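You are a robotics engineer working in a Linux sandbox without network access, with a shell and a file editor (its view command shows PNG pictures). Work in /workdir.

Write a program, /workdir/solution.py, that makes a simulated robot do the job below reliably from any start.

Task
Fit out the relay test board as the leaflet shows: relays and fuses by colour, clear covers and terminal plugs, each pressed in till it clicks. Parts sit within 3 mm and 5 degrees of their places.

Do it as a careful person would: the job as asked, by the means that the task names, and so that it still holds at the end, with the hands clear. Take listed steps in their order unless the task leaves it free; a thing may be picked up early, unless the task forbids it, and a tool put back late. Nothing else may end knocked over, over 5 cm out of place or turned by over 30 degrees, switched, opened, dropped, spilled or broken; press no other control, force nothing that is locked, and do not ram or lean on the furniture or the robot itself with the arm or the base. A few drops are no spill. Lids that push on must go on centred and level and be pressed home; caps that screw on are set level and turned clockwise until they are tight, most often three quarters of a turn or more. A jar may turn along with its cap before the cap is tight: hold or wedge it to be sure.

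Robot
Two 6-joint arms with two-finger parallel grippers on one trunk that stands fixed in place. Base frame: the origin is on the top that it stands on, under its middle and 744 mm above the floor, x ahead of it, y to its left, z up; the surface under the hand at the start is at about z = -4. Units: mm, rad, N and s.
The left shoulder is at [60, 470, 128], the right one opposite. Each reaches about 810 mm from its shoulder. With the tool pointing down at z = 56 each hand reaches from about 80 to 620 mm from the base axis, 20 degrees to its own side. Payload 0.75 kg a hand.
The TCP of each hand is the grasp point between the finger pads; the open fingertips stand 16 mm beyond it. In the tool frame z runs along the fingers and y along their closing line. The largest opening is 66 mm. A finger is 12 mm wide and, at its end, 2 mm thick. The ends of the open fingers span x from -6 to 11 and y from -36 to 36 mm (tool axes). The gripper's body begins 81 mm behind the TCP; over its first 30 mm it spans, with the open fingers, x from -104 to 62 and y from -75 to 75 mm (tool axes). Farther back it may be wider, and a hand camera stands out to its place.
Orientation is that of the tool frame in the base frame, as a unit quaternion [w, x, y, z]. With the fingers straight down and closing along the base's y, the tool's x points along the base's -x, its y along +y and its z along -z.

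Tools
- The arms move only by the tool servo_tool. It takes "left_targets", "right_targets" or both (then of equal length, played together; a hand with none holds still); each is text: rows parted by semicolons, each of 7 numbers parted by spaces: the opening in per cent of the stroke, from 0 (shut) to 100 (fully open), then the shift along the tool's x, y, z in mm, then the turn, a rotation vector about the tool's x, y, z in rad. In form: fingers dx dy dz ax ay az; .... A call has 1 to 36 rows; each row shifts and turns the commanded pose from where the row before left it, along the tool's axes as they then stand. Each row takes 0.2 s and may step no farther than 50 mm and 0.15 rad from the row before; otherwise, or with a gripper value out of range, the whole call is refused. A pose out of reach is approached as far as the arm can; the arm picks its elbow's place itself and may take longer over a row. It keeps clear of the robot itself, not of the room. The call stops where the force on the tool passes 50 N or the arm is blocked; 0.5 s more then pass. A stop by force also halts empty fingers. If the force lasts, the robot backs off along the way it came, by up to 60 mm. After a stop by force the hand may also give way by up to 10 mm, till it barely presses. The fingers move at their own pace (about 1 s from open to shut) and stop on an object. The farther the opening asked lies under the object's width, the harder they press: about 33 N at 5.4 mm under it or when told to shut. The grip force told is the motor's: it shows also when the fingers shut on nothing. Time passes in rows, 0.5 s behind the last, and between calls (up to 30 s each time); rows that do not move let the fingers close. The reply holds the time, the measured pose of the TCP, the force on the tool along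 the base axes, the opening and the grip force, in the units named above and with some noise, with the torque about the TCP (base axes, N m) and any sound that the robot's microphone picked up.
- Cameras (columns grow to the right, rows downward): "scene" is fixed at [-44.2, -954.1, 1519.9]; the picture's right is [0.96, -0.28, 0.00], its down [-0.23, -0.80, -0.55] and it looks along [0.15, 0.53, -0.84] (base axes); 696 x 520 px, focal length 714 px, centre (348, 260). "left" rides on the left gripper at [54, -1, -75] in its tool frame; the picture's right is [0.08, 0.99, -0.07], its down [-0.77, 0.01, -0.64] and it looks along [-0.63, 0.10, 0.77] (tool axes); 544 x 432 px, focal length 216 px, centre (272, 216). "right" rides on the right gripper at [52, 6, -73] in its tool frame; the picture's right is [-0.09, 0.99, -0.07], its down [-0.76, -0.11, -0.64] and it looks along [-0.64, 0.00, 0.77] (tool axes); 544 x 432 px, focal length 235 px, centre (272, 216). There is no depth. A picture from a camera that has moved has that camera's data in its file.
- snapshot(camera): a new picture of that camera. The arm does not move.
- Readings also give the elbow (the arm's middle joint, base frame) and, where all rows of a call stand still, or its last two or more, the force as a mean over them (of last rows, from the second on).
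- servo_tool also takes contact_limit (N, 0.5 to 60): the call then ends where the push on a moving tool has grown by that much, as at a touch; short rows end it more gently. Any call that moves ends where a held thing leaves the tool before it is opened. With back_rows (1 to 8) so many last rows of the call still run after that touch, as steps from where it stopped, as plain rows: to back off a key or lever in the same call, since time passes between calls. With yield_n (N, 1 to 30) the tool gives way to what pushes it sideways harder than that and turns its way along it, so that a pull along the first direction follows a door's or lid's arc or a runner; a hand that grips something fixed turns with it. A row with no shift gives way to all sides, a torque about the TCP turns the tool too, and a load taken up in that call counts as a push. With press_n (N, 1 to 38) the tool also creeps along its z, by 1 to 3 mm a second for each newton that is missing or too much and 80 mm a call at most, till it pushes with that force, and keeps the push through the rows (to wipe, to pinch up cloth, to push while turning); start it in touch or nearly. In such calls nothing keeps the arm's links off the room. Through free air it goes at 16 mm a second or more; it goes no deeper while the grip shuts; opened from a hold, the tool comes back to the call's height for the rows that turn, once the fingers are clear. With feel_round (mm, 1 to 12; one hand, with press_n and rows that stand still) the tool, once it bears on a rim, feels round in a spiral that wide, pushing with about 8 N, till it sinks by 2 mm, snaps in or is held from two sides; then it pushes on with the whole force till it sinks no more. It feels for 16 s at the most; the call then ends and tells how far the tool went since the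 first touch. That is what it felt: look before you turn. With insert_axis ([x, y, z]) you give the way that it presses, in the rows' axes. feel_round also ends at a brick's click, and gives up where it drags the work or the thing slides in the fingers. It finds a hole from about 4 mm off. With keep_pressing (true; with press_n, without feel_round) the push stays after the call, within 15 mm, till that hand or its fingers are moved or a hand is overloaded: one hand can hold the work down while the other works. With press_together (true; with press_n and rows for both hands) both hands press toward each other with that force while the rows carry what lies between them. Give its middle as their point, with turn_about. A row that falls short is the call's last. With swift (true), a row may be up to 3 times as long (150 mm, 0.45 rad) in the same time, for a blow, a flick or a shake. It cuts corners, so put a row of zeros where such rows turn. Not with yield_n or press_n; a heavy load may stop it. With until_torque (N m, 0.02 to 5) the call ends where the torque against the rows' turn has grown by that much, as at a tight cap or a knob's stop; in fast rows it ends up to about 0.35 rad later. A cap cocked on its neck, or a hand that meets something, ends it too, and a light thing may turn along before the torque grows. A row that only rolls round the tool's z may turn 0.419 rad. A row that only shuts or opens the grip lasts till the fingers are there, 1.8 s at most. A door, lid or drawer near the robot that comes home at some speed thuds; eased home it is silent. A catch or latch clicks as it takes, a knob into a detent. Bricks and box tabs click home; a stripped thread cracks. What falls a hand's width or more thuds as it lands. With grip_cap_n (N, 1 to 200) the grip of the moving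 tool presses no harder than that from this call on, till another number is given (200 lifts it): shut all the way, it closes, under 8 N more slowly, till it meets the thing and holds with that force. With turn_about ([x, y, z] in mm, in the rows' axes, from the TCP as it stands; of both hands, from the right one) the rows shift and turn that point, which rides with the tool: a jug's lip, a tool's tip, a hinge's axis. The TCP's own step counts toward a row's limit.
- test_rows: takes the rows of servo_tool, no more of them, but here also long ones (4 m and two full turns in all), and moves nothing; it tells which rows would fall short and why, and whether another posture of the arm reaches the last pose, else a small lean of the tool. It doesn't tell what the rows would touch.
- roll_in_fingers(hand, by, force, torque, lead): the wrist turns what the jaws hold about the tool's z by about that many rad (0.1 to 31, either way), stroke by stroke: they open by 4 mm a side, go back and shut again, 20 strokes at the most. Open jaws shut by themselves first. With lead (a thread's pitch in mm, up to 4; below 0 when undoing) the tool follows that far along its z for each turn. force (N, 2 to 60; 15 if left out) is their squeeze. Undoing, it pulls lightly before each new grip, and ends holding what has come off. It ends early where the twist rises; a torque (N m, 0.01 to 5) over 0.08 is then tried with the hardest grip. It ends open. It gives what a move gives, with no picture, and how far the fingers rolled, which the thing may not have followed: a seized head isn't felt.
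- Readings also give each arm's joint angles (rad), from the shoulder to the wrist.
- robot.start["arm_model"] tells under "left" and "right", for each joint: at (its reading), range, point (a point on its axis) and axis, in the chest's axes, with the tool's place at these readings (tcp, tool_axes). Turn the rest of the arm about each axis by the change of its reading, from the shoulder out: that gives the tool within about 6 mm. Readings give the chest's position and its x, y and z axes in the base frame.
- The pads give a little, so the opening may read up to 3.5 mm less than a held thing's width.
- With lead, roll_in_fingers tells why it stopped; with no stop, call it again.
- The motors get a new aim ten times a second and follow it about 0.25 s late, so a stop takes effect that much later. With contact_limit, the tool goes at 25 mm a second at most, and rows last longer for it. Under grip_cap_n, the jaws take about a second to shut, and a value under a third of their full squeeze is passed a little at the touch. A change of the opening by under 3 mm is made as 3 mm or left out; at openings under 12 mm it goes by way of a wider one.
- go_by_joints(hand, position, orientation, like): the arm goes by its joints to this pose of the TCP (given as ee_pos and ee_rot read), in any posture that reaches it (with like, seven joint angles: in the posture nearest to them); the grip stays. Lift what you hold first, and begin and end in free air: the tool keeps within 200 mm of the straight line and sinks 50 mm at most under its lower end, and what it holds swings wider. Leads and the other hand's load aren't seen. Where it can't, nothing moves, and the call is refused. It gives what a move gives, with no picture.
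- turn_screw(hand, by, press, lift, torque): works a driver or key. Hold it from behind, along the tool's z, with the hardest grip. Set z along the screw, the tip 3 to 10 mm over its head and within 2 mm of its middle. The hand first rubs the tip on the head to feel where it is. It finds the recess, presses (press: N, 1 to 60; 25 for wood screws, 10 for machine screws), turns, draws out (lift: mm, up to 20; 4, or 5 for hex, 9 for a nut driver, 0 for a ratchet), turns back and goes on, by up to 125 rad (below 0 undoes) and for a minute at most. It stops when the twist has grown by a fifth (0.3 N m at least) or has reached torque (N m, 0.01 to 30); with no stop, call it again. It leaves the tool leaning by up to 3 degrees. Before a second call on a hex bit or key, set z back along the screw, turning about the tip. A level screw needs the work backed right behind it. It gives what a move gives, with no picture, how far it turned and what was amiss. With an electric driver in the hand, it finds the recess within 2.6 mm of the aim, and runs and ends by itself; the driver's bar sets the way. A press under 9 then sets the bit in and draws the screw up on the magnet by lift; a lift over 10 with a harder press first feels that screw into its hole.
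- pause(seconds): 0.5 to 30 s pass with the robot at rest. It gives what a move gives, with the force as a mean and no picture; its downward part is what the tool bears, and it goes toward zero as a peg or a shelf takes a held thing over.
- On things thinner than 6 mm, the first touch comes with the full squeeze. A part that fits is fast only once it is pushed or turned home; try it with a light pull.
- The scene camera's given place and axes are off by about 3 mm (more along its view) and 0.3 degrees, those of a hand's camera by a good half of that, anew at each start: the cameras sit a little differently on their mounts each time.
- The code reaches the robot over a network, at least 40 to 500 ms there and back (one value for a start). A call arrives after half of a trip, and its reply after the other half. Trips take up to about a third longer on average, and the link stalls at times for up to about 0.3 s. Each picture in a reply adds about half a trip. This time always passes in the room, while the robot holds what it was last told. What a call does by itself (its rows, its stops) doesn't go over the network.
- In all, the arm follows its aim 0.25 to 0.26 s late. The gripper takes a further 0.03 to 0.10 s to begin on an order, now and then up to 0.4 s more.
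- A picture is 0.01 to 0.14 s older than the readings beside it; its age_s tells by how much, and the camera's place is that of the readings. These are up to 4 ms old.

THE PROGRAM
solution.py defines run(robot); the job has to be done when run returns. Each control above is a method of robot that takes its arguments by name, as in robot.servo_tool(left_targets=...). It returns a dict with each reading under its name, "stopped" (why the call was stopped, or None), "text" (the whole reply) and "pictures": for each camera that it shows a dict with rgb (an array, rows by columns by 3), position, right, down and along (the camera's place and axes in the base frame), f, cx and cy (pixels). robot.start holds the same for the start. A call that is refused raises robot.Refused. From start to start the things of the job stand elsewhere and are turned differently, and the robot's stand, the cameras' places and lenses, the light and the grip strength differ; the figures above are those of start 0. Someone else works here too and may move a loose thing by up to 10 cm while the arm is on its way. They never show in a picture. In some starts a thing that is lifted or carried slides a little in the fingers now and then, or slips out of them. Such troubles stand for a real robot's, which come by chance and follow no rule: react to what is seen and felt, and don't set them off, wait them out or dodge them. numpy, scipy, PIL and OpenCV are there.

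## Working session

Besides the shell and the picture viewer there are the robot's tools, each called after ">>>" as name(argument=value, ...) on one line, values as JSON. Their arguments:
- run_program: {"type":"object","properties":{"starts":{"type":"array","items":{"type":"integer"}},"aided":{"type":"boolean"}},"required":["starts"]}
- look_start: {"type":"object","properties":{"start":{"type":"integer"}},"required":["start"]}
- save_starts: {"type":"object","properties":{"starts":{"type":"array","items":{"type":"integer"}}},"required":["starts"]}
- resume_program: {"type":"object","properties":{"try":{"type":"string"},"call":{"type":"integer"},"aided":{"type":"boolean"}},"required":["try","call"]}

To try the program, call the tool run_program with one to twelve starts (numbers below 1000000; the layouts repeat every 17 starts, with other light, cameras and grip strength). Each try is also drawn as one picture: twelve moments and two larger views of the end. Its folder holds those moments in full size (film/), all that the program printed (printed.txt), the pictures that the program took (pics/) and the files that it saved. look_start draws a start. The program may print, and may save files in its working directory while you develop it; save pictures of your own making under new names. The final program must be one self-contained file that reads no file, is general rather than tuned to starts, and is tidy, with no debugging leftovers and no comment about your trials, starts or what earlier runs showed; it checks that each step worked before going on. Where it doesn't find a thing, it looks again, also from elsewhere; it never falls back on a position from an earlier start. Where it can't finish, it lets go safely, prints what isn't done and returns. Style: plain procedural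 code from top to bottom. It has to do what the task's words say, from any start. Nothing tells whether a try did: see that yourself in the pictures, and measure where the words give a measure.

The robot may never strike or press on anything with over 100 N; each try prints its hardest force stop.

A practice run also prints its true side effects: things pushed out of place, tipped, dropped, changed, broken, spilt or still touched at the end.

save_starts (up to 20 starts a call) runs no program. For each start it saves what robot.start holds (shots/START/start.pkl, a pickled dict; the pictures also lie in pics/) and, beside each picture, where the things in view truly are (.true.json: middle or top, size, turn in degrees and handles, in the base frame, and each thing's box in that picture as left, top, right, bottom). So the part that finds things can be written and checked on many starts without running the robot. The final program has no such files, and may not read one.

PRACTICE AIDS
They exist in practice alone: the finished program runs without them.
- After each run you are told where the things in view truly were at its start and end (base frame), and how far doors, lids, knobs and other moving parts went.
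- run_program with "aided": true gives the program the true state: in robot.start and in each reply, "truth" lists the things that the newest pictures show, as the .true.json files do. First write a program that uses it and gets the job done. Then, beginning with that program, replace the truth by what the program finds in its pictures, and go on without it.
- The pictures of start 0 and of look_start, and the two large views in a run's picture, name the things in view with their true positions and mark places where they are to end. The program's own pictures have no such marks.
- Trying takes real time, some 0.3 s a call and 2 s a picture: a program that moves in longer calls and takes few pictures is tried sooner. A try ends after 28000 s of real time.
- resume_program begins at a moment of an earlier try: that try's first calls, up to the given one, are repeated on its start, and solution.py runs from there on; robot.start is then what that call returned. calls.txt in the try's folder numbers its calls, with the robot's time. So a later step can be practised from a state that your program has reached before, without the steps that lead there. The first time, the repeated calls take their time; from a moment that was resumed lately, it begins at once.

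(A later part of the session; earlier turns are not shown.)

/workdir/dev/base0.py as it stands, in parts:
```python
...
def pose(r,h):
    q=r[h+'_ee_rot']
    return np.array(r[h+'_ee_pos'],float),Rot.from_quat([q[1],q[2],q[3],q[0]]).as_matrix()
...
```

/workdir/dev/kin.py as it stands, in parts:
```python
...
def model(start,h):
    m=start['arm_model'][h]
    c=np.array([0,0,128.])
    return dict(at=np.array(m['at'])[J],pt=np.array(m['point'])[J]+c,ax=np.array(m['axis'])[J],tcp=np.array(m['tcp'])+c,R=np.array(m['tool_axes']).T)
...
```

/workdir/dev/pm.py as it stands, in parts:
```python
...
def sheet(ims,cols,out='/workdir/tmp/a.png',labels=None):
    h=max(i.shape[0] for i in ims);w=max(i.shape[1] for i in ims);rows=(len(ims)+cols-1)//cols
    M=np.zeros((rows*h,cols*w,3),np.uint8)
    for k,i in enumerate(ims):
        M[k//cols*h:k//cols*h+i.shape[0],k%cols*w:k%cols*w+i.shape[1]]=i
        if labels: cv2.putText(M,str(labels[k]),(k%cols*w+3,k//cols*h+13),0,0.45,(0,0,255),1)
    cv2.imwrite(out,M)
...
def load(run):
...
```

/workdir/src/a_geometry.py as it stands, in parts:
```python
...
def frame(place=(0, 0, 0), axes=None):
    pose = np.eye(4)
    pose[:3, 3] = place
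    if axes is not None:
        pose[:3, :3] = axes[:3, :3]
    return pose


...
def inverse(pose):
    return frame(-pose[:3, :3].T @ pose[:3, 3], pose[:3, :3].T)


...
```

```bash
cd /workdir && cat dev/pm.py dev/base0.py dev/kin.py dev/mont.py dev/dump.py
```

```text
# parametric models + tools for measuring dims (dev only)
import pickle,sys,time
exec(''.join(open('/workdir/src/'+f).read() for f in ('a_geometry.py','b_shapes.py','d_vision.py')))
np.set_printoptions(suppress=True,linewidth=200,precision=2)
from types import SimpleNamespace as NS
BP={k:v*1.088 for k,v in dict(kx0=15.8,kx1=54.9,kw=16.6,kh=10.3,fx0=-11.15,fx1=0,fw=15.35,fh=11.85,hx0=-45,hx1=-31.5,hw=12.5,hh=9.4,ht=14,sx=55.7,sy=99,px=60,py=103.3,
 s0=26,s1=29.7,s2=39,s3=42.7,sw=10.3,tx=63,ty=106,tz=-0.3,g0=-7.6,g1=-3.5,gw=12,wall=1.3,lx=-33,lw=12.3,klw=9.8,kl0=2,kl1=8.5,flw=10,fl0=2.5,fl1=9,sr=2.1,Xx=-53,Xy=2.3,Xh=3,Xw=2,Xt=0.55,dep=15).items()}
def board_p(d,kc=('blue','yellow','yellow','blue'),fc=('red','red','blue','red')):
    p=NS(**d);F=box(-p.tx,p.tx,p.ty,-p.dep,p.tz,'metal')+top_mark(oblong(-p.px,p.px,p.py),-0.05,'laminate')
    for a in(1,-1):
        for b in (1,-1): F+=top_mark(circle(a*p.sx,b*p.sy,p.sr,10),0.6,'metal')
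    for i in range(4):
        y=(1.5-i)*54.4
        F+=box(p.kx0,p.kx1,p.kw,0,p.kh,'black',y)+top_mark(oblong(p.s0,p.s1,p.sw,y),p.kh,'slot')+top_mark(oblong(p.s2,p.s3,p.sw,y),p.kh,'slot')
        F+=front_mark(p.kx0,p.klw,p.kl0,p.kl1,kc[i],y)
        F+=box(p.fx0,p.fx1,p.fw,0,p.fh,'black',y)+top_mark(oblong(p.g0,p.g1,p.gw,y),p.fh,'slot')+front_mark(p.fx0,p.flw,p.fl0,p.fl1,fc[i],y)
        F+=box(p.hx0,p.hx0+p.wall,p.hw,0,p.hh,'green',y)+box(p.lx,p.hx1,p.lw,0,p.ht,'green',y)
        for s in (1,-1):
            F+=box(p.hx0+p.wall,p.lx,p.wall/2,0,p.hh,'green',y+s*(p.hw-p.wall/2))
            F+=top_mark(np.array([(-p.Xh,-s*p.Xw-p.Xt),(p.Xh,s*p.Xw-p.Xt),(p.Xh,s*p.Xw+p.Xt),(-p.Xh,-s*p.Xw+p.Xt)])+(p.Xx,y+p.Xy),0.05,'white')
    return F
def overlay(view,fits,scale=3,crop=None,rot=True,pad=12):
    im=np.clip(view['rgb'][...,::-1],0,1.2)**0.8*215
    im=cv2.resize(np.clip(im,0,255).astype(np.uint8),None,fx=scale,fy=scale,interpolation=cv2.INTER_CUBIC)
    allp=[]
    for r in fits:
        if 'edges' not in r: continue
        e=r['edges'];P=(project(view,carry(r['pose'],e['points']))+0.5)*scale-0.5;allp.append(P)
        for q,n,h in zip(P,e['outward'],e['hit']):
            t=n[::-1]*(1,-1)*scale*0.7
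            cv2.line(im,tuple(np.round((q-t)*8).astype(int)),tuple(np.round((q+t)*8).astype(int)),(0,255,255) if h>0.3 else (255,0,255),1,cv2.LINE_AA,3)
    if crop is not None and allp:
        P=np.vstack(allp);c=(P.min(0)+P.max(0))/2
        im=cv2.getRectSubPix(im,(int(crop[0]*scale),int(crop[1]*scale)),(float(int(c[0])),float(int(c[1]))))
    return im[::-1,::-1].copy() if rot else im
def sheet(ims,cols,out='/workdir/tmp/a.png',labels=None):
    h=max(i.shape[0] for i in ims);w=max(i.shape[1] for i in ims);rows=(len(ims)+cols-1)//cols
    M=np.zeros((rows*h,cols*w,3),np.uint8)
    for k,i in enumerate(ims):
        M[k//cols*h:k//cols*h+i.shape[0],k%cols*w:k%cols*w+i.shape[1]]=i
        if labels: cv2.putText(M,str(labels[k]),(k%cols*w+3,k//cols*h+13),0,0.45,(0,0,255),1)
    cv2.imwrite(out,M)
def refine_dims(builder,par,free,items,damp=1.0):
    """items: (view,fitresult,size,sigma). one GN step on dims with poses marginalised"""
    base=mesh(builder(par));dC=[]
    for k in free:
        q=dict(par);q[k]+=0.01;dC.append((mesh(builder(q))['corners']-base['corners'])/0.01)
    dC=np.array(dC);H=np.eye(len(free))*damp;g=np.zeros(len(free));rs=[]
    for view,r,size,sigma in items:
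        e=r['edges'];pose=r['pose'];axes=view['pose'][:3,:3]
        arms=e['points']@pose[:3,:3].T;seen=(arms+pose[:3,3]-view['pose'][:3,3])@axes
        miss=e['aim']-np.sum((pixels(view,seen)-e['at'])*e['outward'],1)
        slope=np.c_[e['outward'],-np.sum(e['outward']*seen[:,:2],1)/seen[:,2]];slope=(slope*view['f']/seen[:,2:])@axes.T
        Jp=np.c_[slope,np.cross(arms,slope)]
        dP=dC[:,e['edge']]*(1-e['part'])+dC[:,base['following'][e['edge']]]*e['part']
        Jd=np.einsum('knc,nc->nk',dP*size,slope@pose[:3,:3])
        w=e['weight']*e['hit']/(e['hit']+0.1)
        A=Jp.T@(Jp*w[:,None])+np.diag(sigma**-2.);B=Jp.T@(Jd*w[:,None]);S=np.linalg.solve(A,B)
        H+=Jd.T@(Jd*w[:,None])-B.T@S;g+=Jd.T@(w*miss)-S.T@(Jp.T@(w*miss));rs.append(np.sqrt(np.sum(w*miss**2)/w.sum()))
    d=np.linalg.solve(H,g);par=dict(par)
    for k,v in zip(free,d): par[k]+=1.3*v
    print('rms %.3f'%np.mean(rs),'q %.3f'%np.mean([i[1]['quality'] for i in items]),'maxstep %.2f'%np.abs(d).max(),free[np.abs(d).argmax()])
    return par
def load(run):
    L=pickle.load(open('/workdir/runs/%s/log.pkl'%run,'rb'));st=L[0][1]
    W={c:white_of(p) for c,p in st['pictures'].items()};V=[];last=st
    for t,r in L:
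        if t=='snap':
            for c,p in r['pictures'].items():
                v=view_of(p,W[c]);v['cam']=c;v['read']=last;v['truth']=r.get('truth');V.append(v)
        else: last=r
    return st,V
def pr(par): print({k:round(float(v),2) for k,v in par.items()})
sys.path.insert(0,'/workdir/dev');import kin
BP['s0']-=2.4;BP['s1']-=2.4;BP['tz']=-1.5;BP['Xh']=3.3;BP['Xw']=2.4;BP['Xx']=-58
RP=dict(bx=17,by=14,b0=6.5,b1=11,cx=-3.5,cr=11,fr=11.8,f0=12,c0=15,c1=33,f1=36,f2=37.3,a0=-8,a1=11,aw=7,az=39.3,y0=9,yw=8,k0=12,k1=13.5,kw=10,kz=38,s0=14,s1=15,sw=2,sy=7.5,sz=40,lw=9,l0=7,l1=10.5)
def relay_p(d,col='blue'):
    p=NS(**d)
    F=box(-p.bx,p.bx,p.by,p.b0,p.b1,'black')+front_mark(-p.bx,p.lw,p.l0,p.l1,'metal')
    for r,z0,z1,c in ((p.fr,p.b1,p.f0,'cream'),(p.cr,p.f0,p.c0,'copper'),(p.cr,p.c0,p.c1,col),(p.cr,p.c1,p.f1,'copper'),(p.fr,p.f1,p.f2,'cream')):
        F+=prism(circle(p.cx,0,r),z0,z1,c)[:None if c=='cream' else -2]
    F+=box(p.a0,p.a1,p.aw,p.f2,p.az,'iron')+box(p.y0,p.a1,p.yw,p.b1,p.f2,'black')+box(p.k0,p.k1,p.kw,p.b1,p.kz,'black')
    for y in(-1,0,1): F+=box(p.s0,p.s1,p.sw,p.b1,p.sz,'copper',y*p.sy)
    return F
FP=dict(bx=3.8,by=14,b0=10,b1=30,cx=4.5,cy=14.5,cz=32.2,ty=10.5,tw=1.1,tx=1.1)
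def fuse_p(d,col='red'):
    p=NS(**d);F=box(-p.bx,p.bx,p.by,p.b0,p.b1,col)+box(-p.cx,p.cx,p.cy,p.b1,p.cz,col)
    for s in(1,-1): F+=top_mark(oblong(-p.tx,p.tx,p.tw,s*p.ty),p.cz,'metal')
    return F
GP=dict(bx=8.5,by=12,b0=9,b1=25.2,sx=1.5,sy=7,sr=2.7,mr=1.9,hy=7,hw=2.3,h0=12,h1=18)
def plug_p(d,col=None):
    p=NS(**d);F=box(-p.bx,p.bx,p.by,p.b0,p.b1,'green')
    for s in(1,0,-1): F+=top_mark(circle(p.sx,s*p.sy,p.sr,12),p.b1,'black')+top_mark(circle(p.sx,s*p.sy,p.mr,12),p.b1+0.05,'metal')+front_mark(-p.bx,p.hw,p.h0,p.h1,'black',s*p.hy)
    return F
CP=dict(bx=19.5,by=16.5,h=39.3)
def cover_p(d,col=None):
    p=NS(**d);return box(-p.bx,p.bx,p.by,0,p.h,'clear')
KIND={'relay':(relay_p,RP),'fuse':(fuse_p,FP),'plug':(plug_p,GP),'cover':(cover_p,CP)}
def truth_parts(things):
    out=[]
    for t in things:
        k=t['name'].split()[-1]
        if k in KIND: out.append((k,t['name'].split()[0],frame([*t['centre'][:2],t['centre'][2]-t['size'][2]/2],about('z',t['yaw']+90))))
    return out
def hull_faces(points,paint):
    points=np.array(points,float);h=ConvexHull(points);F=[]
    for tri,eq in zip(h.simplices,h.equations):
        t=points[tri]
        F.append((t if np.cross(t[1]-t[0],t[2]-t[0])@eq[:3]>0 else t[::-1],paint))
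    return F
NP_=dict(xa=7,xb=-3,t=1,xc=12,xd=-10,xe=19,ye=55,xf=-10,zt=16)
def finger_p(d,width=66.):
    p=NS(**d);F=[]
    tip=np.array([(p.xa,0,p.zt),(p.xb,0,p.zt),(p.xb,p.t,p.zt),(p.xa,p.t,p.zt)],float)
    root=np.array([(p.xc,0,-61),(p.xd,0,-61),(p.xf,p.ye*1.4,-61),(p.xe,p.ye,-40)],float)
    for s in (1,-1):
        A,B=[(q+(0,width/2,0))*(1,s,1) for q in (tip,root)]
        T=[np.array([A[i-1],A[i],B[i]]) for i in range(4)]+[np.array([A[i-1],B[i],B[i-1]]) for i in range(4)]+[A[::-1],B[:3],B[[0,2,3]]]
        F+=[(t[::s],'finger') for t in T]
        F+=box(-12,22,45,-85,-42,'finger',s*(width/2+55))
    return F
BP.update({'kx0': 17.48, 'kx1': 59.75, 'kw': 18.16, 'kh': 11.15, 'fx0': -11.76, 'fx1': 0.35, 'fw': 16.61, 'fh': 13.47, 'hx0': -48.45, 'hx1': -33.12, 'hw': 13.51, 'hh': 10.76, 'ht': 16.26, 'sx': 60.11, 'sy': 107.43, 'px': 65.14, 'py': 112.53, 's0': 26.71, 's1': 30.74, 's2': 42.76, 's3': 46.82, 'sw': 11.26, 'tx': 69.41, 'ty': 116.73, 'tz': -3.64, 'g0': -7.85, 'g1': -3.34, 'gw': 13.31, 'wall': 0.98, 'lx': -35.58, 'lw': 13.43, 'klw': 10.31, 'kl0': 1.56, 'kl1': 8.72, 'flw': 10.31, 'fl0': 2.65, 'fl1': 9.94, 'sr': 2.52, 'Xx': -57.96, 'Xy': 2.86, 'Xh': 3.4, 'Xw': 2.49, 'Xt': 0.92, 'dep': 16.11})
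RP.update({'bx': 17.04, 'by': 14.0, 'b0': 6.5, 'b1': 12.29, 'cx': -3.92, 'cr': 11.03, 'fr': 12.12, 'f0': 13.64, 'c0': 17.3, 'c1': 31.49, 'f1': 35.46, 'f2': 37.03, 'a0': -7.6, 'a1': 10.52, 'aw': 7.87, 'az': 39.2, 'y0': 9.15, 'yw': 8.64, 'k0': 11.83, 'k1': 13.0, 'kw': 9.94, 'kz': 36.67, 's0': 13.16, 's1': 14.06, 'sw': 2.05, 'sy': 7.74, 'sz': 39.83, 'lw': 10.36, 'l0': 8.62, 'l1': 11.02})
FP.update({'bx': 3.59, 'by': 14.32, 'b0': 11.32, 'b1': 30.26, 'cx': 4.42, 'cy': 14.5, 'cz': 32.2, 'ty': 11.4, 'tw': 1.36, 'tx': 0.96})
GP.update({'bx': 8.29, 'by': 12.0, 'b0': 8.47, 'b1': 25.2, 'sx': 1.28, 'sy': 7.73, 'sr': 2.89, 'mr': 1.85, 'hy': 7.9, 'hw': 2.59, 'h0': 12.2, 'h1': 18.55})
import numpy as np, pickle, time
from scipy.spatial.transform import Rotation as Rot
LOG=[]
S={}
def rec(tag,r):
    S['last']=r
    LOG.append((tag,r))
    return r
def save():
    pickle.dump(LOG,open('log.pkl','wb'))
def pose(r,h):
    q=r[h+'_ee_rot']
    return np.array(r[h+'_ee_pos'],float),Rot.from_quat([q[1],q[2],q[3],q[0]]).as_matrix()
def down(yaw=0,pitch=0):
    return Rot.from_euler('z',yaw,degrees=True).as_matrix()@Rot.from_euler('y',pitch,degrees=True).as_matrix()@np.diag([-1.,1,-1])
def rows_to(p0,R0,p1,R1,g,step=30,astep=0.12,still=0):
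    rv=Rot.from_matrix(R0.T@R1).as_rotvec()
    n=max(1,int(np.ceil(np.linalg.norm(p1-p0)/step)),int(np.ceil(np.linalg.norm(rv)/astep)))
    rows=[];R=R0
    for i in range(n):
        d=R.T@(p1-p0)/n
        rows.append([g,*d,*(rv/n)])
        R=R@Rot.from_rotvec(rv/n).as_matrix()
    rows+= [[g,0,0,0,0,0,0]]*still
    return rows
def txt(rows): return '; '.join(' '.join('%.4f'%v for v in r) for r in rows)
def move(robot,h,p,R,g=100,**kw):
    p0,R0=pose(S['last'],h)
    r=rec('move',robot.servo_tool(**{h+'_targets':txt(rows_to(p0,R0,np.array(p,float),R,g))},**kw))
    p1,R1=pose(r,h)
    print(h,'aim',np.round(p,1),'err',np.round(p1-p,1),np.round(Rot.from_matrix(R1@R.T).as_rotvec(degrees=True),2),'F',r[h+'_wrist_force'],r['stopped'],r['time_s'],list(r['pictures']))
    return r
def snap(robot,c):
    r=robot.snapshot(camera=c)
    LOG.append(('snap',r))
    return r
C={}
def go(robot,h,p,R,g=100,tag='go',step=30,**kw):
    p0,R0=C[h]; p=np.array(p,float)
    rows=rows_to(p0,R0,p,R,g,step=step)
    for i in range(0,len(rows),36):
        r=robot.servo_tool(**{h+'_targets':txt(rows[i:i+36])},**kw)
    C[h]=(p,R); r['cmd']=(p,R); r['hand']=h; rec(tag,r)
    if r['stopped']: print('STOP',r['stopped'])
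    return r
def show(r,h,tag):
    p,R=C[h];p1,R1=pose(r,h)
    print(tag,np.round(p,1),'err',np.round(p1-p,1),np.round(Rot.from_matrix(R1@R.T).as_rotvec(degrees=True),2),'F',r[h+'_wrist_force'],r[h+'_width'],r[h+'_grip_force'],r['stopped'] or '')
def begin(robot):
    rec('start',robot.start)
    for h in ('left','right'): C[h]=pose(robot.start,h)
def look(robot,h,p,R,g=100):
    go(robot,h,p,R,g); return snap(robot,h)
import numpy as np
from scipy.spatial.transform import Rotation as Rot
J=[0,1,3,4,5,6]
def rotv(v):
    return Rot.from_rotvec(v).as_matrix()
def model(start,h):
    m=start['arm_model'][h]
    c=np.array([0,0,128.])
    return dict(at=np.array(m['at'])[J],pt=np.array(m['point'])[J]+c,ax=np.array(m['axis'])[J],tcp=np.array(m['tcp'])+c,R=np.array(m['tool_axes']).T)
def fk(m,q):
    R=np.eye(3);t=np.zeros(3);A=[];P=[]
    for j in range(6):
        A.append(R@m['ax'][j]);P.append(R@m['pt'][j]+t)
        Q=rotv(m['ax'][j]/np.linalg.norm(m['ax'][j])*(q[j]-m['at'][j]))
        t=t+R@(m['pt'][j]-Q@m['pt'][j]);R=R@Q
    p=R@m['tcp']+t
    A=np.array(A);P=np.array(P)
    return p,R@m['R'],np.vstack([np.cross(A,p-P).T,A.T])
def ik(m,p,R,q):
    q=np.array(q,float)
    for i in range(30):
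        p1,R1,Jm=fk(m,q)
        e=np.r_[p-p1,Rot.from_matrix(R@R1.T).as_rotvec()]
        q+=np.linalg.solve(Jm,e)
        if np.abs(e).max()<1e-6: break
    return q
def pose(r,h):
    q=r[h+'_ee_rot']
    return np.array(r[h+'_ee_pos'],float),Rot.from_quat([q[1],q[2],q[3],q[0]]).as_matrix()
import sys,cv2,numpy as np
# usage: mont.py out cols scale rot files...
out,cols,scale,rot=sys.argv[1],int(sys.argv[2]),float(sys.argv[3]),int(sys.argv[4])
ims=[]
for f in sys.argv[5:]:
    crop=None
    if '@' in f: f,c=f.split('@'); crop=[int(v) for v in c.split(',')]
    im=cv2.imread(f)
    if rot and 'scene' not in f: im=im[::-1,::-1].copy()
    if crop: im=im[crop[1]:crop[3],crop[0]:crop[2]]
    im=cv2.resize(im,None,fx=scale,fy=scale,interpolation=cv2.INTER_CUBIC)
    cv2.putText(im,f.split('/')[-1][:-4],(4,14),0,0.5,(0,255,255),1)
    ims.append(im)
h=max(i.shape[0] for i in ims);w=max(i.shape[1] for i in ims)
rows=(len(ims)+cols-1)//cols
M=np.zeros((rows*h,cols*w,3),np.uint8)
for k,i in enumerate(ims): M[k//cols*h:k//cols*h+i.shape[0],k%cols*w:k%cols*w+i.shape[1]]=i
cv2.imwrite(out,M)
import sys,pickle,cv2,os,glob
# dump.py run : writes the logged pictures to tmp/v/NN.png
L=pickle.load(open(sys.argv[1]+'/log.pkl','rb'))
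d='tmp/'+(sys.argv[2] if len(sys.argv)>2 else 'v');os.makedirs(d,exist_ok=True)
for f in glob.glob(d+'/*'): os.remove(f)
k=0
for tag,r in L:
    if tag=='snap':
        for c,p in r['pictures'].items():
            cv2.imwrite(f'{d}/{k}{"scene" if c=="scene" else ""}.png',p['rgb'][...,::-1]);k+=1
print(k)
```

View /workdir/start0/pics/000_scene.png

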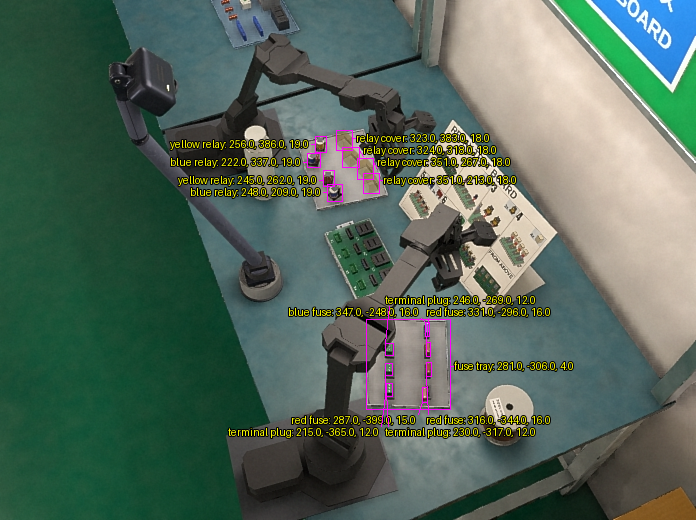

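```bash
cd /workdir && python dev/dump.py runs/005_start17 v && python dev/mont.py tmp/a.png 4 0.8 1 tmp/v/{0,3,6,9,12,15,18,21,24,27,30,33}.png; cat solution.py | tail -50; python -c "
import pickle
s=pickle.load(open('shots/0/start.pkl','rb'))
print(s.keys()); print(s['arm_model']); print(s['text'])
"; cat shots/0/pics/000_scene.true.json | head -c 3000
```

```text
35
def look(robot,h,p,R,g=100):
    go(robot,h,p,R,g); return snap(robot,h)
def run(robot):
    begin(robot)
    A=np.array([414,137,-4.]);W=np.array([105,-376.5,0]);H=np.array([135.7,38,248.]);n=np.array([-0.834,-0.233,0.5])
    go(robot,'right',[300,-330,220],down())
    go(robot,'left',[350,60,220],down(15,-30))
    for a,b in ((0.38,0.66),(0.38,0.3)):
        look(robot,'left',A+a*W+b*H+42*n,down(15,-30))
    look(robot,'left',[260,0,130],down())
    look(robot,'left',[260,0,100],down(-90))
    look(robot,'left',[260,40,70],down(-90,-20))
    look(robot,'left',[260,40,70],down(-45))
    look(robot,'left',[280,40,65],down(0,25))
    look(robot,'left',[230,40,65],down(0,25))
    look(robot,'left',[230,40,65],down(0,-30))
    look(robot,'left',[230,40,100],down(0,0))
    look(robot,'left',[250,230,100],down(0,25))
    look(robot,'left',[240,230,70],down(0,25))
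    look(robot,'left',[225,205,65],down(26,-40))
    go(robot,'left',[250,209,90],down(26,0))
    look(robot,'left',[240,222,70],down(-64,-25))
    go(robot,'left',[250,230,90],down(0,0))
    look(robot,'left',[235,240,70],down(69,-25))
    go(robot,'left',[250,230,90],down(0,0))
    look(robot,'left',[330,250,75],down(0,20))
    look(robot,'left',[330,300,130],down(0,20))
    go(robot,'left',[250,330,200],down())
    snap(robot,'scene')
    go(robot,'right',[400,-160,220],down(15,-30))
    for a,b in ((0.62,0.66),(0.62,0.3),(0.86,0.3)):
        look(robot,'right',A+a*W+b*H+42*n,down(15,-30))
    go(robot,'right',[300,-160,130],down())
    look(robot,'right',[260,0,130],down())
    look(robot,'right',[260,0,100],down(90))
    look(robot,'right',[260,-40,70],down(90,-20))
    look(robot,'right',[260,-40,70],down(150))
    look(robot,'right',[260,-40,70],down(45))
    look(robot,'right',[280,-40,65],down(0,25))
    go(robot,'right',[280,-40,100],down())
    look(robot,'right',[300,-270,100],down(-18,25))
    look(robot,'right',[240,-245,65],down(-18,25))
    look(robot,'right',[235,-240,50],down(-18,-40))
    look(robot,'right',[300,-260,90],down(-18))
    look(robot,'right',[310,-220,60],down(-108,-30))
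    look(robot,'right',[300,-260,90],down(-18))
    look(robot,'right',[275,-395,55],down(-18,-35))
    go(robot,'right',[250,-330,200],down())
    snap(robot,'scene')
    save()
dict_keys(['stopped', 'text', 'time_s', 'left_ee_pos', 'left_ee_rot', 'left_wrist_force', 'left_torque', 'left_width', 'left_grip_force', 'left_joint angles', 'left_elbow', 'right_ee_pos', 'right_ee_rot', 'right_wrist_force', 'right_torque', 'right_width', 'right_grip_force', 'right_joint angles', 'right_elbow', 'chest position', 'chest axes', 'pictures', 'arm_model'])
{'left': {'at': [0.93532, 0.45204, 0.0, 0.89884, 0.00087, 1.80711, 0.92991], 'range': [[-3.05433, 3.05433], [-1.81514, 1.22173], [0.0, 0.0], [0.03491, 3.10669], [-3.05433, 3.05433], [-1.8326, 2.19911], [-3.05433, 3.05433]], 'point': [[60.0, 470.0, -48.0], [60.0, 470.0, 0.0], [60.0, 470.0, 0.0], [169.6, 321.4, 243.9], [285.4, 164.3, 287.5], [343.3, 85.8, 309.3], [342.2, 87.1, 204.6]], 'axis': [[0.0, 0.0, -1.0], [0.8048, 0.5935, 0.0], [0.0, 0.0, 0.0], [0.8048, 0.5935, 0.0], [-0.5792, 0.7854, -0.2181], [0.8049, 0.5934, -0.0009], [0.0104, -0.0127, 0.9999]], 'slides': [False, False, False, False, False, False, False], 'tcp': [341.3, 88.3, 109.6], 'tool_axes': [[-0.9999, 0.0049, 0.0097], [0.005, 0.9999, 0.0126], [-0.0096, 0.0127, -0.9999]]}, 'right': {'at': [0.70564, 0.10507, 0.0, 1.47637, 0.00157, 1.57394, 0.70127], 'range': [[-3.05433, 3.05433], [-1.81514, 1.22173], [0.0, 0.0], [0.03491, 3.10669], [-3.05433, 3.05433], [-1.8326, 2.19911], [-3.05433, 3.05433]], 'point': [[60.0, -470.0, -48.0], [60.0, -470.0, 0.0], [60.0, -470.0, 0.0], [129.0, -411.2, 292.1], [281.3, -281.5, 290.0], [357.4, -216.6, 288.9], [356.2, -217.4, 184.2]], 'axis': [[0.0, 0.0, 1.0], [-0.6485, 0.7612, 0.0], [0.0, 0.0, 0.0], [-0.6485, 0.7612, 0.0], [0.7611, 0.6485,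 -0.0107], [-0.6485, 0.7612, 0.0015], [-0.0115, -0.0078, -0.9999]], 'slides': [False, False, False, False, False, False, False], 'tcp': [355.2, -218.2, 89.2], 'tool_axes': [[-0.9999, -0.0035, 0.0108], [-0.0036, 1.0, -0.0078], [-0.0107, -0.0078, -0.9999]]}}
time_s: 0.0
left_ee_pos: [341.2, 88.4, 237.7]
left_ee_rot: [-0.005, 0.003, 1.0, 0.006]
left_wrist_force: [-0.1, 0.9, 0.4]
left_torque: [-0.06, -0.05, 0.03]
left_width: 66.1
left_grip_force: 0.0
left_joint angles: [0.935, 0.452, 0.0, 0.899, 0.002, 1.806, 0.93]
left_elbow: [170.0, 320.9, 371.8]
right_ee_pos: [355.2, -218.0, 217.3]
right_ee_rot: [-0.005, -0.002, 1.0, -0.003]
right_wrist_force: [0.5, 0.3, -0.2]
right_torque: [-0.03, 0.02, 0.02]
right_width: 66.1
right_grip_force: 0.0
right_joint angles: [0.705, 0.105, 0.0, 1.477, 0.002, 1.574, 0.702]
right_elbow: [129.1, -410.9, 420.1]
chest position: [0.1, -0.1, 128.0]
chest axes: [[1.0, 0.0001, 0.0], [-0.0001, 1.0, 0.0], [0.0, 0.0, 1.0]]
{"time_s": 0.0, "things": [{"name": "blue relay", "centre": [222.0, 337.0, 19.0], "size": [26.0, 32.0, 37.0], "yaw": -119.0, "tilt": 0, "foot_top_z": [0.0, 37.0], "box": [307, 153, 320, 167]}, {"name": "yellow relay", "centre": [256.0, 386.0, 19.0], "size": [26.0, 32.0, 37.0], "yaw": -21.0, "tilt": 0, "foot_top_z": [0.0, 37.0], "box": [315, 136, 326, 152]}, {"name": "yellow relay", "centre": [245.0, 262.0, 19.0], "size": [26.0, 32.0, 37.0], "yaw": 159.0, "tilt": 0, "foot_top_z": [0.0, 37.0], "box": [323, 170, 334, 186]}, {"name": "blue relay", "centre": [248.0, 209.0, 19.0], "size": [26.0, 32.0, 37.0], "yaw": -64.0, "tilt": 0, "foot_top_z": [0.0, 37.0], "box": [327, 184, 342, 201]}, {"name": "relay cover", "centre": [323.0, 383.0, 18.0], "size": [31.0, 36.0, 37.0], "yaw": -159.0, "tilt": 0, "foot_top_z": [0.0, 37.0], "box": [336, 130, 352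, 150]}, {"name": "relay cover", "centre": [324.0, 318.0, 18.0], "size": [31.0, 36.0, 37.0], "yaw": 21.0, "tilt": 0, "foot_top_z": [0.0, 37.0], "box": [342, 147, 359, 167]}, {"name": "relay cover", "centre": [351.0, 267.0, 18.0], "size": [31.0, 36.0, 37.0], "yaw": 15.0, "tilt": 0, "foot_top_z": [0.0, 37.0], "box": [357, 158, 373, 179]}, {"name": "relay cover", "centre": [351.0, 213.0, 18.0], "size": [31.0, 36.0, 37.0], "yaw": -172.0, "tilt": 0, "foot_top_z": [0.0, 37.0], "box": [363, 173, 379, 193]}, {"name": "red fuse", "centre": [331.0, -296.0, 16.0], "size": [27.0, 8.0, 30.0], "yaw": -108.0, "tilt": 0, "foot_top_z": [1.0, 31.0], "box": [426, 342, 430, 356]}, {"name": "red fuse", "centre": [316.0, -344.0, 16.0], "size": [27.0, 8.0, 30.0], "yaw": -108.0, "tilt": 0, "foot_top_z": [1.0, 31.0], "box": [426, 362, 431, 376]}, {"name": "blue fuse", "centre": [347.0, -248.0, 16.0], "size": [27.0, 8.0, 30.0], "yaw": -108.0, "tilt": 0, "foot_top_z": [1.0, 31.0], "box": [425, 322, 429, 336]}, {"name": "red fuse", "centre": [287.0, -399.0, 15.0], "size": [27.0, 8.0, 30.0], "yaw": 70.0, "tilt": 1, "foot_top_z": [0.0, 30.0], "box": [422, 387, 427, 402]}, {"name": "terminal plug", "centre": [246.0, -269.0, 12.0], "size": [22.0, 16.0, 23.0], "yaw": -108.0, "tilt": 3, "foot_top_z": [0.0, 25.0], "box": [385, 343, 393, 355]}, {"name": "terminal plug", "centre": [230.0, -317.0, 12.0], "size": [22.0, 16.0, 23.0], "yaw": -108.0, "tilt": 3, "foot_top_z": [0.0, 25.0], "box": [385, 363, 392, 375]}, {"name": "terminal plug", "centre": [215.0, -365.0, 12.0], "size": [22.0, 16.0, 23.0], "yaw": -108.0, "tilt": 3, "foot_top_z": [0.0, 25.0], "box": [385, 383, 392, 396]}, {"name": "fuse tray", "centre": [281.0, -306.0, 4.0], "size": [221.0, 187.0, 15.0], "yaw": -108.0, "tilt": 0, "foot_top_z": [-4.0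, 11.0], "box": [366, 319, 450, 409]}]}
```

View /workdir/tmp/a.png

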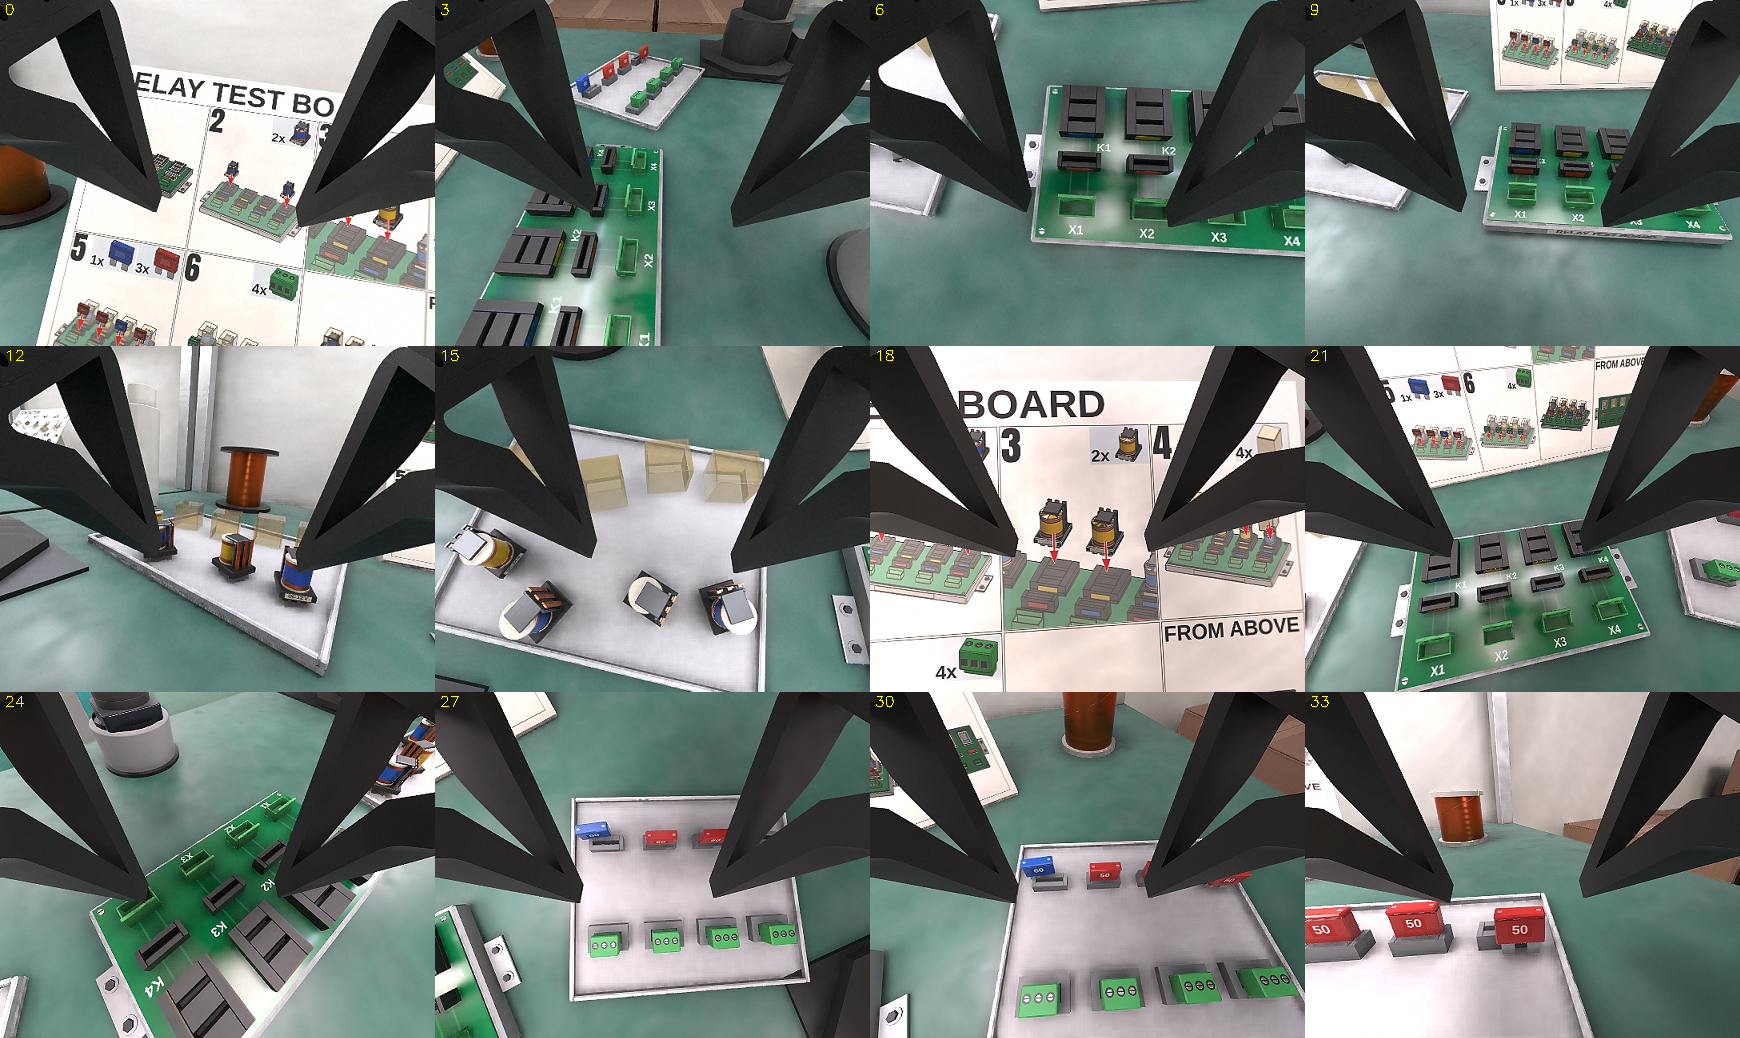

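```bash
cd /workdir && cat > tmp/a.py <<'E'
exec(open('dev/pm.py').read())
ims=[]
for run,k in (('005_start17',0),('005_start17',18),('005_start34',0),('005_start34',18)):
    st,V=load(run);v=V[k]
    im=np.clip(v['rgb'][...,::-1],0,1)**0.5*255
    ims.append(cv2.resize(im.astype(np.uint8),None,fx=1.7,fy=1.7,interpolation=cv2.INTER_CUBIC)[::-1,::-1])
    h=v['cam'];T=frame(*kin.pose(v['read'],h));print((inverse(T)@v['pose'])[:3],v['f'])
sheet(ims,2)
E
python tmp/a.py
```

```text
[[  0.11  -0.78  -0.62  53.76]
 [  0.99   0.09   0.07  -1.59]
 [  0.    -0.62   0.78 -74.83]] 260.4
[[ -0.04  -0.84  -0.54  42.25]
 [  1.    -0.03  -0.03   0.22]
 [  0.    -0.54   0.84 -70.83]] 225.0
[[  0.03  -0.86  -0.51  42.86]
 [  1.    -0.02   0.09  -3.12]
 [ -0.09  -0.51   0.85 -76.81]] 238.7
[[ -0.06  -0.86  -0.51  40.86]
 [  0.99  -0.01  -0.1    7.59]
 [  0.08  -0.51   0.86 -68.86]] 213.7
```

View /workdir/tmp/a.png

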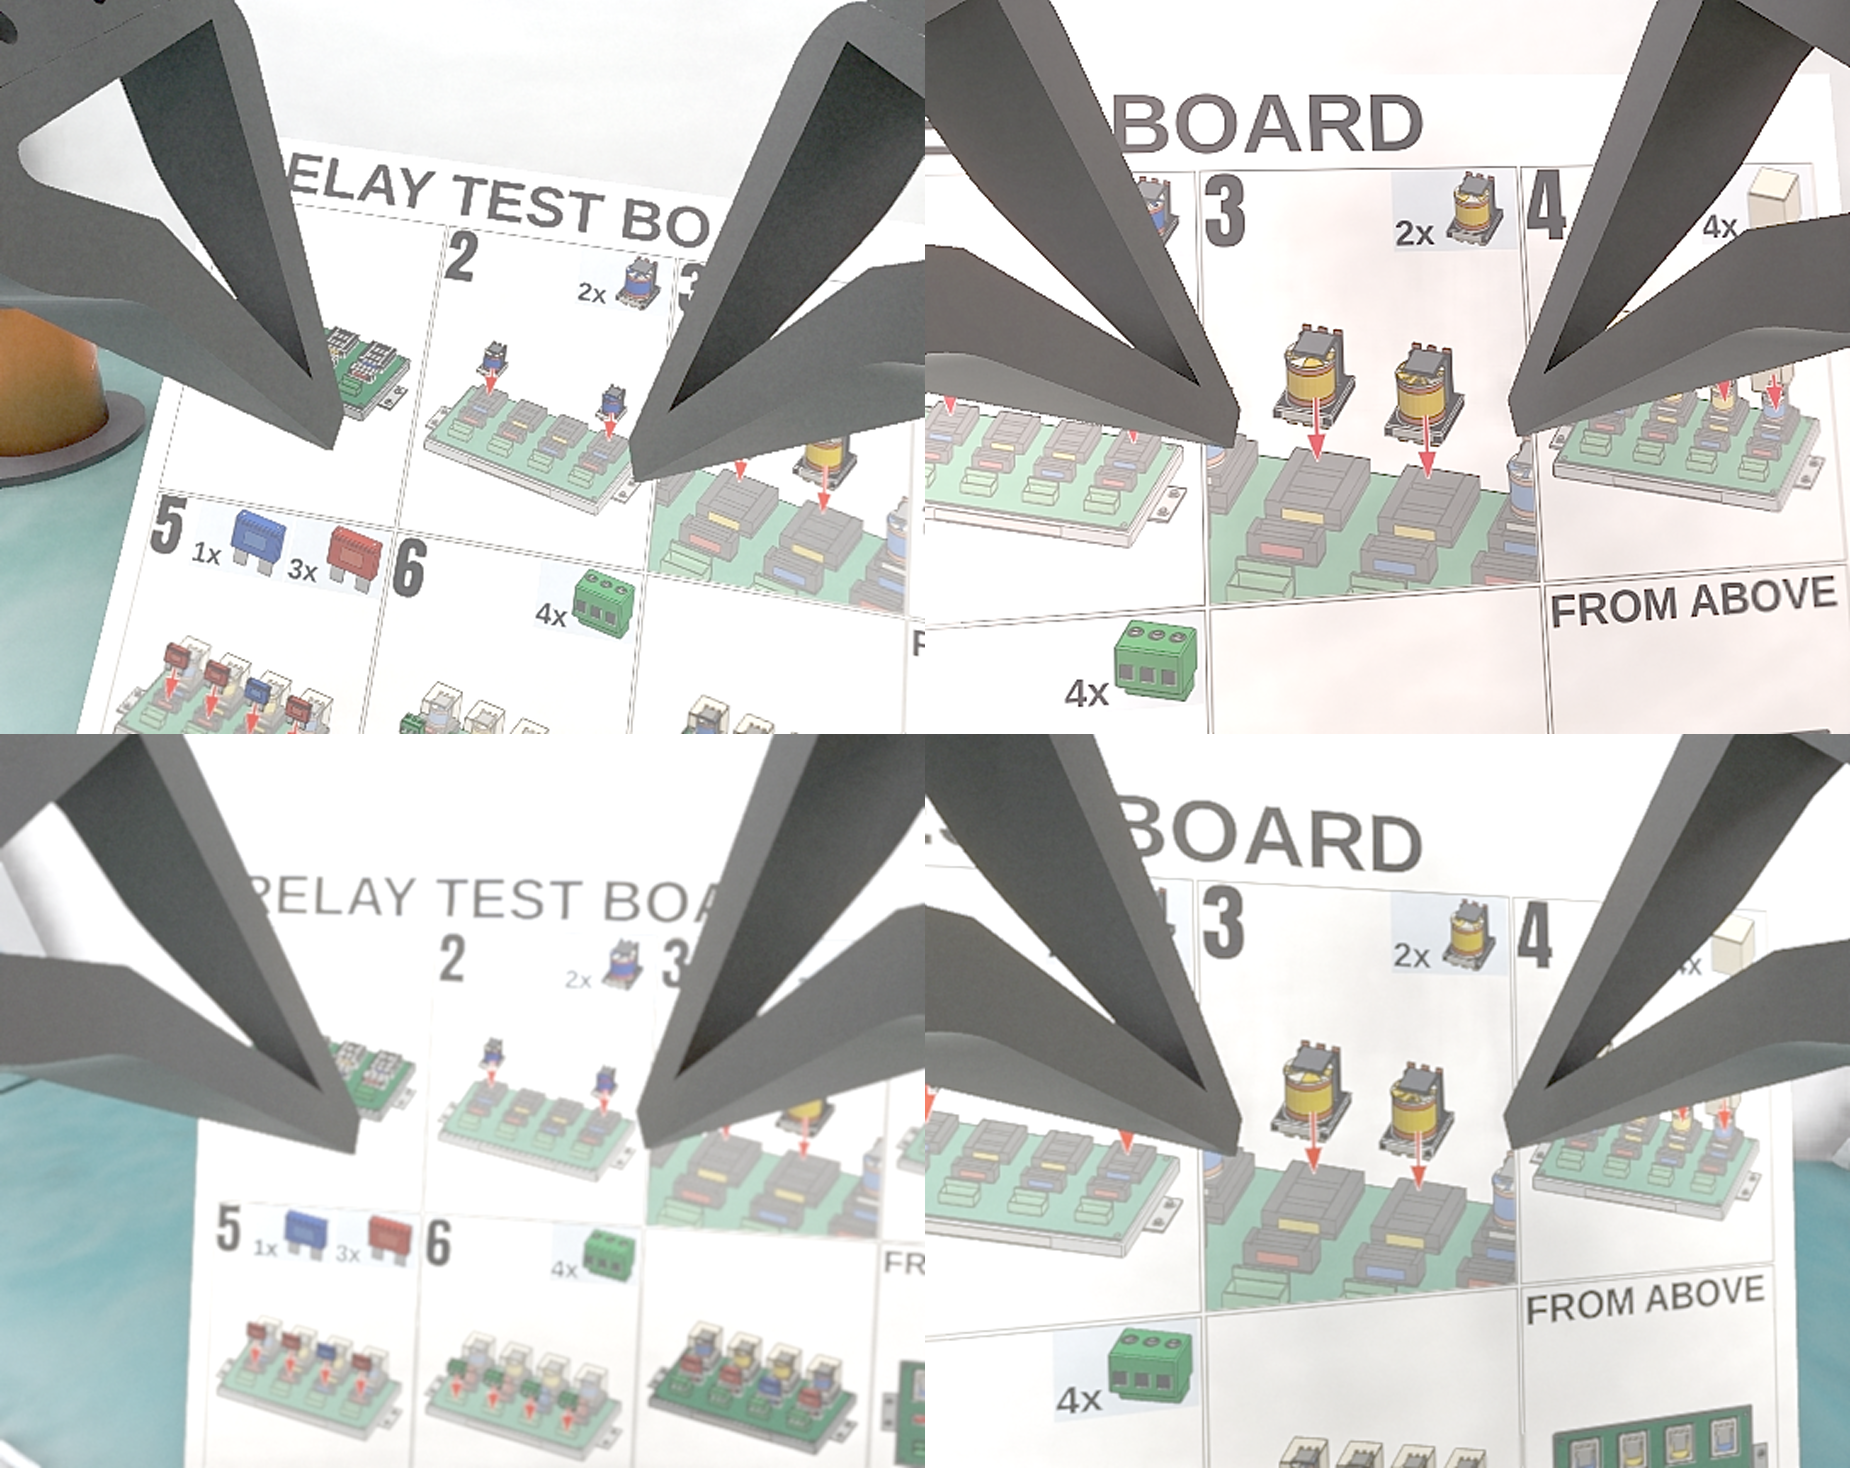

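```bash
cd /workdir && cat > tmp/a.py <<'E'
exec(open('dev/pm.py').read())
for run in ('004_start0','003_start0','005_start17','005_start34'):
  L=pickle.load(open('runs/%s/log.pkl'%run,'rb'));st=L[0][1]
  for h in ('left','right'):
    m=kin.model(st,h);E=[];T=[]
    for t,r in L:
        if 'cmd' in r and r.get('hand')==h:
            q=np.array(r[h+'_joint angles'])[kin.J];p,R=kin.pose(r,h)
            q=kin.ik(m,p,R,q);qc=kin.ik(m,*r['cmd'],q);J=kin.fk(m,q)[2]
            W=np.r_[np.array(r[h+'_wrist_force'])/1000,r[h+'_torque']]
            E.append(q-qc);T.append(J.T@W)
    if not E: continue
    E=np.array(E);T=np.array(T);print(run,h,len(E))
    for j in range(6):
        A=np.c_[E[:,j],np.ones(len(E))];x=np.linalg.lstsq(A,T[:,j],rcond=None)[0]
        print('  J',j+1,'k %.1f off %.2f res %.3f'%(x[0],x[1],np.std(A@x-T[:,j])),'e range',np.percentile(E[:,j],[3,97])*1000,'tau',np.percentile(T[:,j],[3,97]))
print(L[3][1]['text'] if 'text' in L[3][1] else '');print(L[2][1]['text'])
E
python tmp/a.py
```

```text
005_start17 left 22
  J 1 k -0.0 off -0.11 res 0.431 e range [   16.42 24237.96] tau [-0.99  0.63]
  J 2 k 0.1 off 0.33 res 0.688 e range [-9292.06   -57.68] tau [-0.99  1.46]
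  J 3 k 0.0 off -0.02 res 2.005 e range [-4793.4    339.33] tau [-3.13  2.82]
  J 4 k 0.0 off 0.00 res 0.198 e range [-66276.5     56.3] tau [-0.39  0.4 ]
  J 5 k 0.0 off -0.25 res 1.298 e range [-114.6 5936.2] tau [-2.46  1.86]
  J 6 k 0.0 off -0.01 res 0.027 e range [   12.83 71535.02] tau [-0.07  0.04]
005_start17 right 21
  J 1 k -43.8 off -0.04 res 0.435 e range [-7.08  4.78] tau [-0.81  0.68]
  J 2 k 2.0 off 0.23 res 0.718 e range [-11.41  23.41] tau [-1.3   1.27]
  J 3 k 224.8 off 0.27 res 1.814 e range [-16.48  11.93] tau [-3.41  3.48]
  J 4 k -4.4 off -0.03 res 0.150 e range [-11.04   4.36] tau [-0.32  0.2 ]
  J 5 k -14.1 off -0.18 res 1.754 e range [-8.31 12.67] tau [-2.54  2.42]
  J 6 k 0.1 off -0.00 res 0.026 e range [-9.53 11.28] tau [-0.04  0.05]
005_start34 left 22
  J 1 k 0.0 off -0.03 res 0.554 e range [-7548.     179.79] tau [-0.99  0.97]
  J 2 k 0.0 off 0.29 res 0.710 e range [-8425.86   -61.1 ] tau [-1.06  1.3 ]
  J 3 k 0.0 off -0.20 res 2.018 e range [   47.64 15236.93] tau [-3.27  2.68]
  J 4 k 0.0 off 0.02 res 0.212 e range [-7110.82    57.84] tau [-0.33  0.48]
  J 5 k -0.1 off -0.37 res 1.317 e range [-5708.67    96.52] tau [-2.74  1.65]
  J 6 k 0.0 off -0.01 res 0.030 e range [  12.29 4884.44] tau [-0.06  0.04]
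005_start34 right 21
  J 1 k 2.7 off 0.04 res 0.385 e range [-9.42  1.48] tau [-0.63  0.74]
  J 2 k -4.6 off 0.25 res 0.727 e range [-14.12  21.67] tau [-1.23  1.45]
  J 3 k 182.8 off -0.18 res 1.831 e range [-17.24  15.09] tau [-3.4   3.66]
  J 4 k 1.6 off -0.02 res 0.185 e range [-13.78   7.24] tau [-0.38  0.27]
  J 5 k -65.3 off -0.16 res 1.677 e range [-11.3   15.37] tau [-2.48  2.52]
  J 6 k 0.2 off -0.01 res 0.035 e range [-10.5    8.83] tau [-0.07  0.04]
time_s: 5.2
left_ee_pos: [451.4, 26.0, 196.1]
left_ee_rot: [0.256, -0.128, 0.958, 0.034]
left_wrist_force: [-3.3, 5.4, 0.2]
left_torque: [0.1, -0.01, 0.11]
left_width: 66.1
left_grip_force: 0.0
left_joint angles: [1.011, 0.922, 0.0, 0.283, -0.504, 1.747, 1.136]
left_elbow: [206.0, 237.1, 262.0]
left hand out of reach, approached as far as the arm can: row 4 (row 4: the arm is stretched; short by 5.0 mm and 0.0 rad)
right_ee_pos: [300.7, -330.5, 216.8]
right_ee_rot: [-0.003, 0.003, 1.0, 0.001]
right_wrist_force: [6.3, 4.7, 2.4]
right_torque: [-0.14, 0.05, 0.0]
right_width: 66.1
right_grip_force: 0.1
right_joint angles: [0.52, -0.262, 0.0, 1.888, 0.005, 1.522, 0.524]
right_elbow: [42.0, -479.9, 433.0]
left joints allow a turn about the tool's z of: [4.189, -1.92]
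chest position: [-0.1, -0.1, 127.9]
chest axes: [[1.0, 0.0, 0.0], [0.0, 1.0, 0.0], [0.0, 0.0, 1.0]]
time_s: 3.6
left_ee_pos: [349.4, 59.0, 221.3]
left_ee_rot: [0.255, -0.125, 0.958, 0.031]
left_wrist_force: [-5.6, 10.1, -4.9]
left_torque: [-0.29, 0.01, -0.16]
left_width: 66.1
left_grip_force: 0.0
left_joint angles: [1.154, 0.421, 0.0, 1.094, -0.511, 1.538, 1.407]
left_elbow: [132.0, 308.0, 378.2]
right_ee_pos: [300.7, -330.5, 216.8]
right_ee_rot: [-0.003, 0.003, 1.0, 0.001]
right_wrist_force: [7.4, 3.3, 3.1]
right_torque: [-0.11, 0.06, -0.01]
right_width: 66.1
right_grip_force: 0.1
right_joint angles: [0.52, -0.262, 0.0, 1.888, 0.005, 1.522, 0.524]
right_elbow: [42.0, -479.9, 433.0]
left joints allow a turn about the tool's z of: [4.363, -1.571]
chest position: [-0.1, -0.1, 127.9]
chest axes: [[1.0, 0.0, 0.0], [0.0, 1.0, 0.0], [0.0, 0.0, 1.0]]
```

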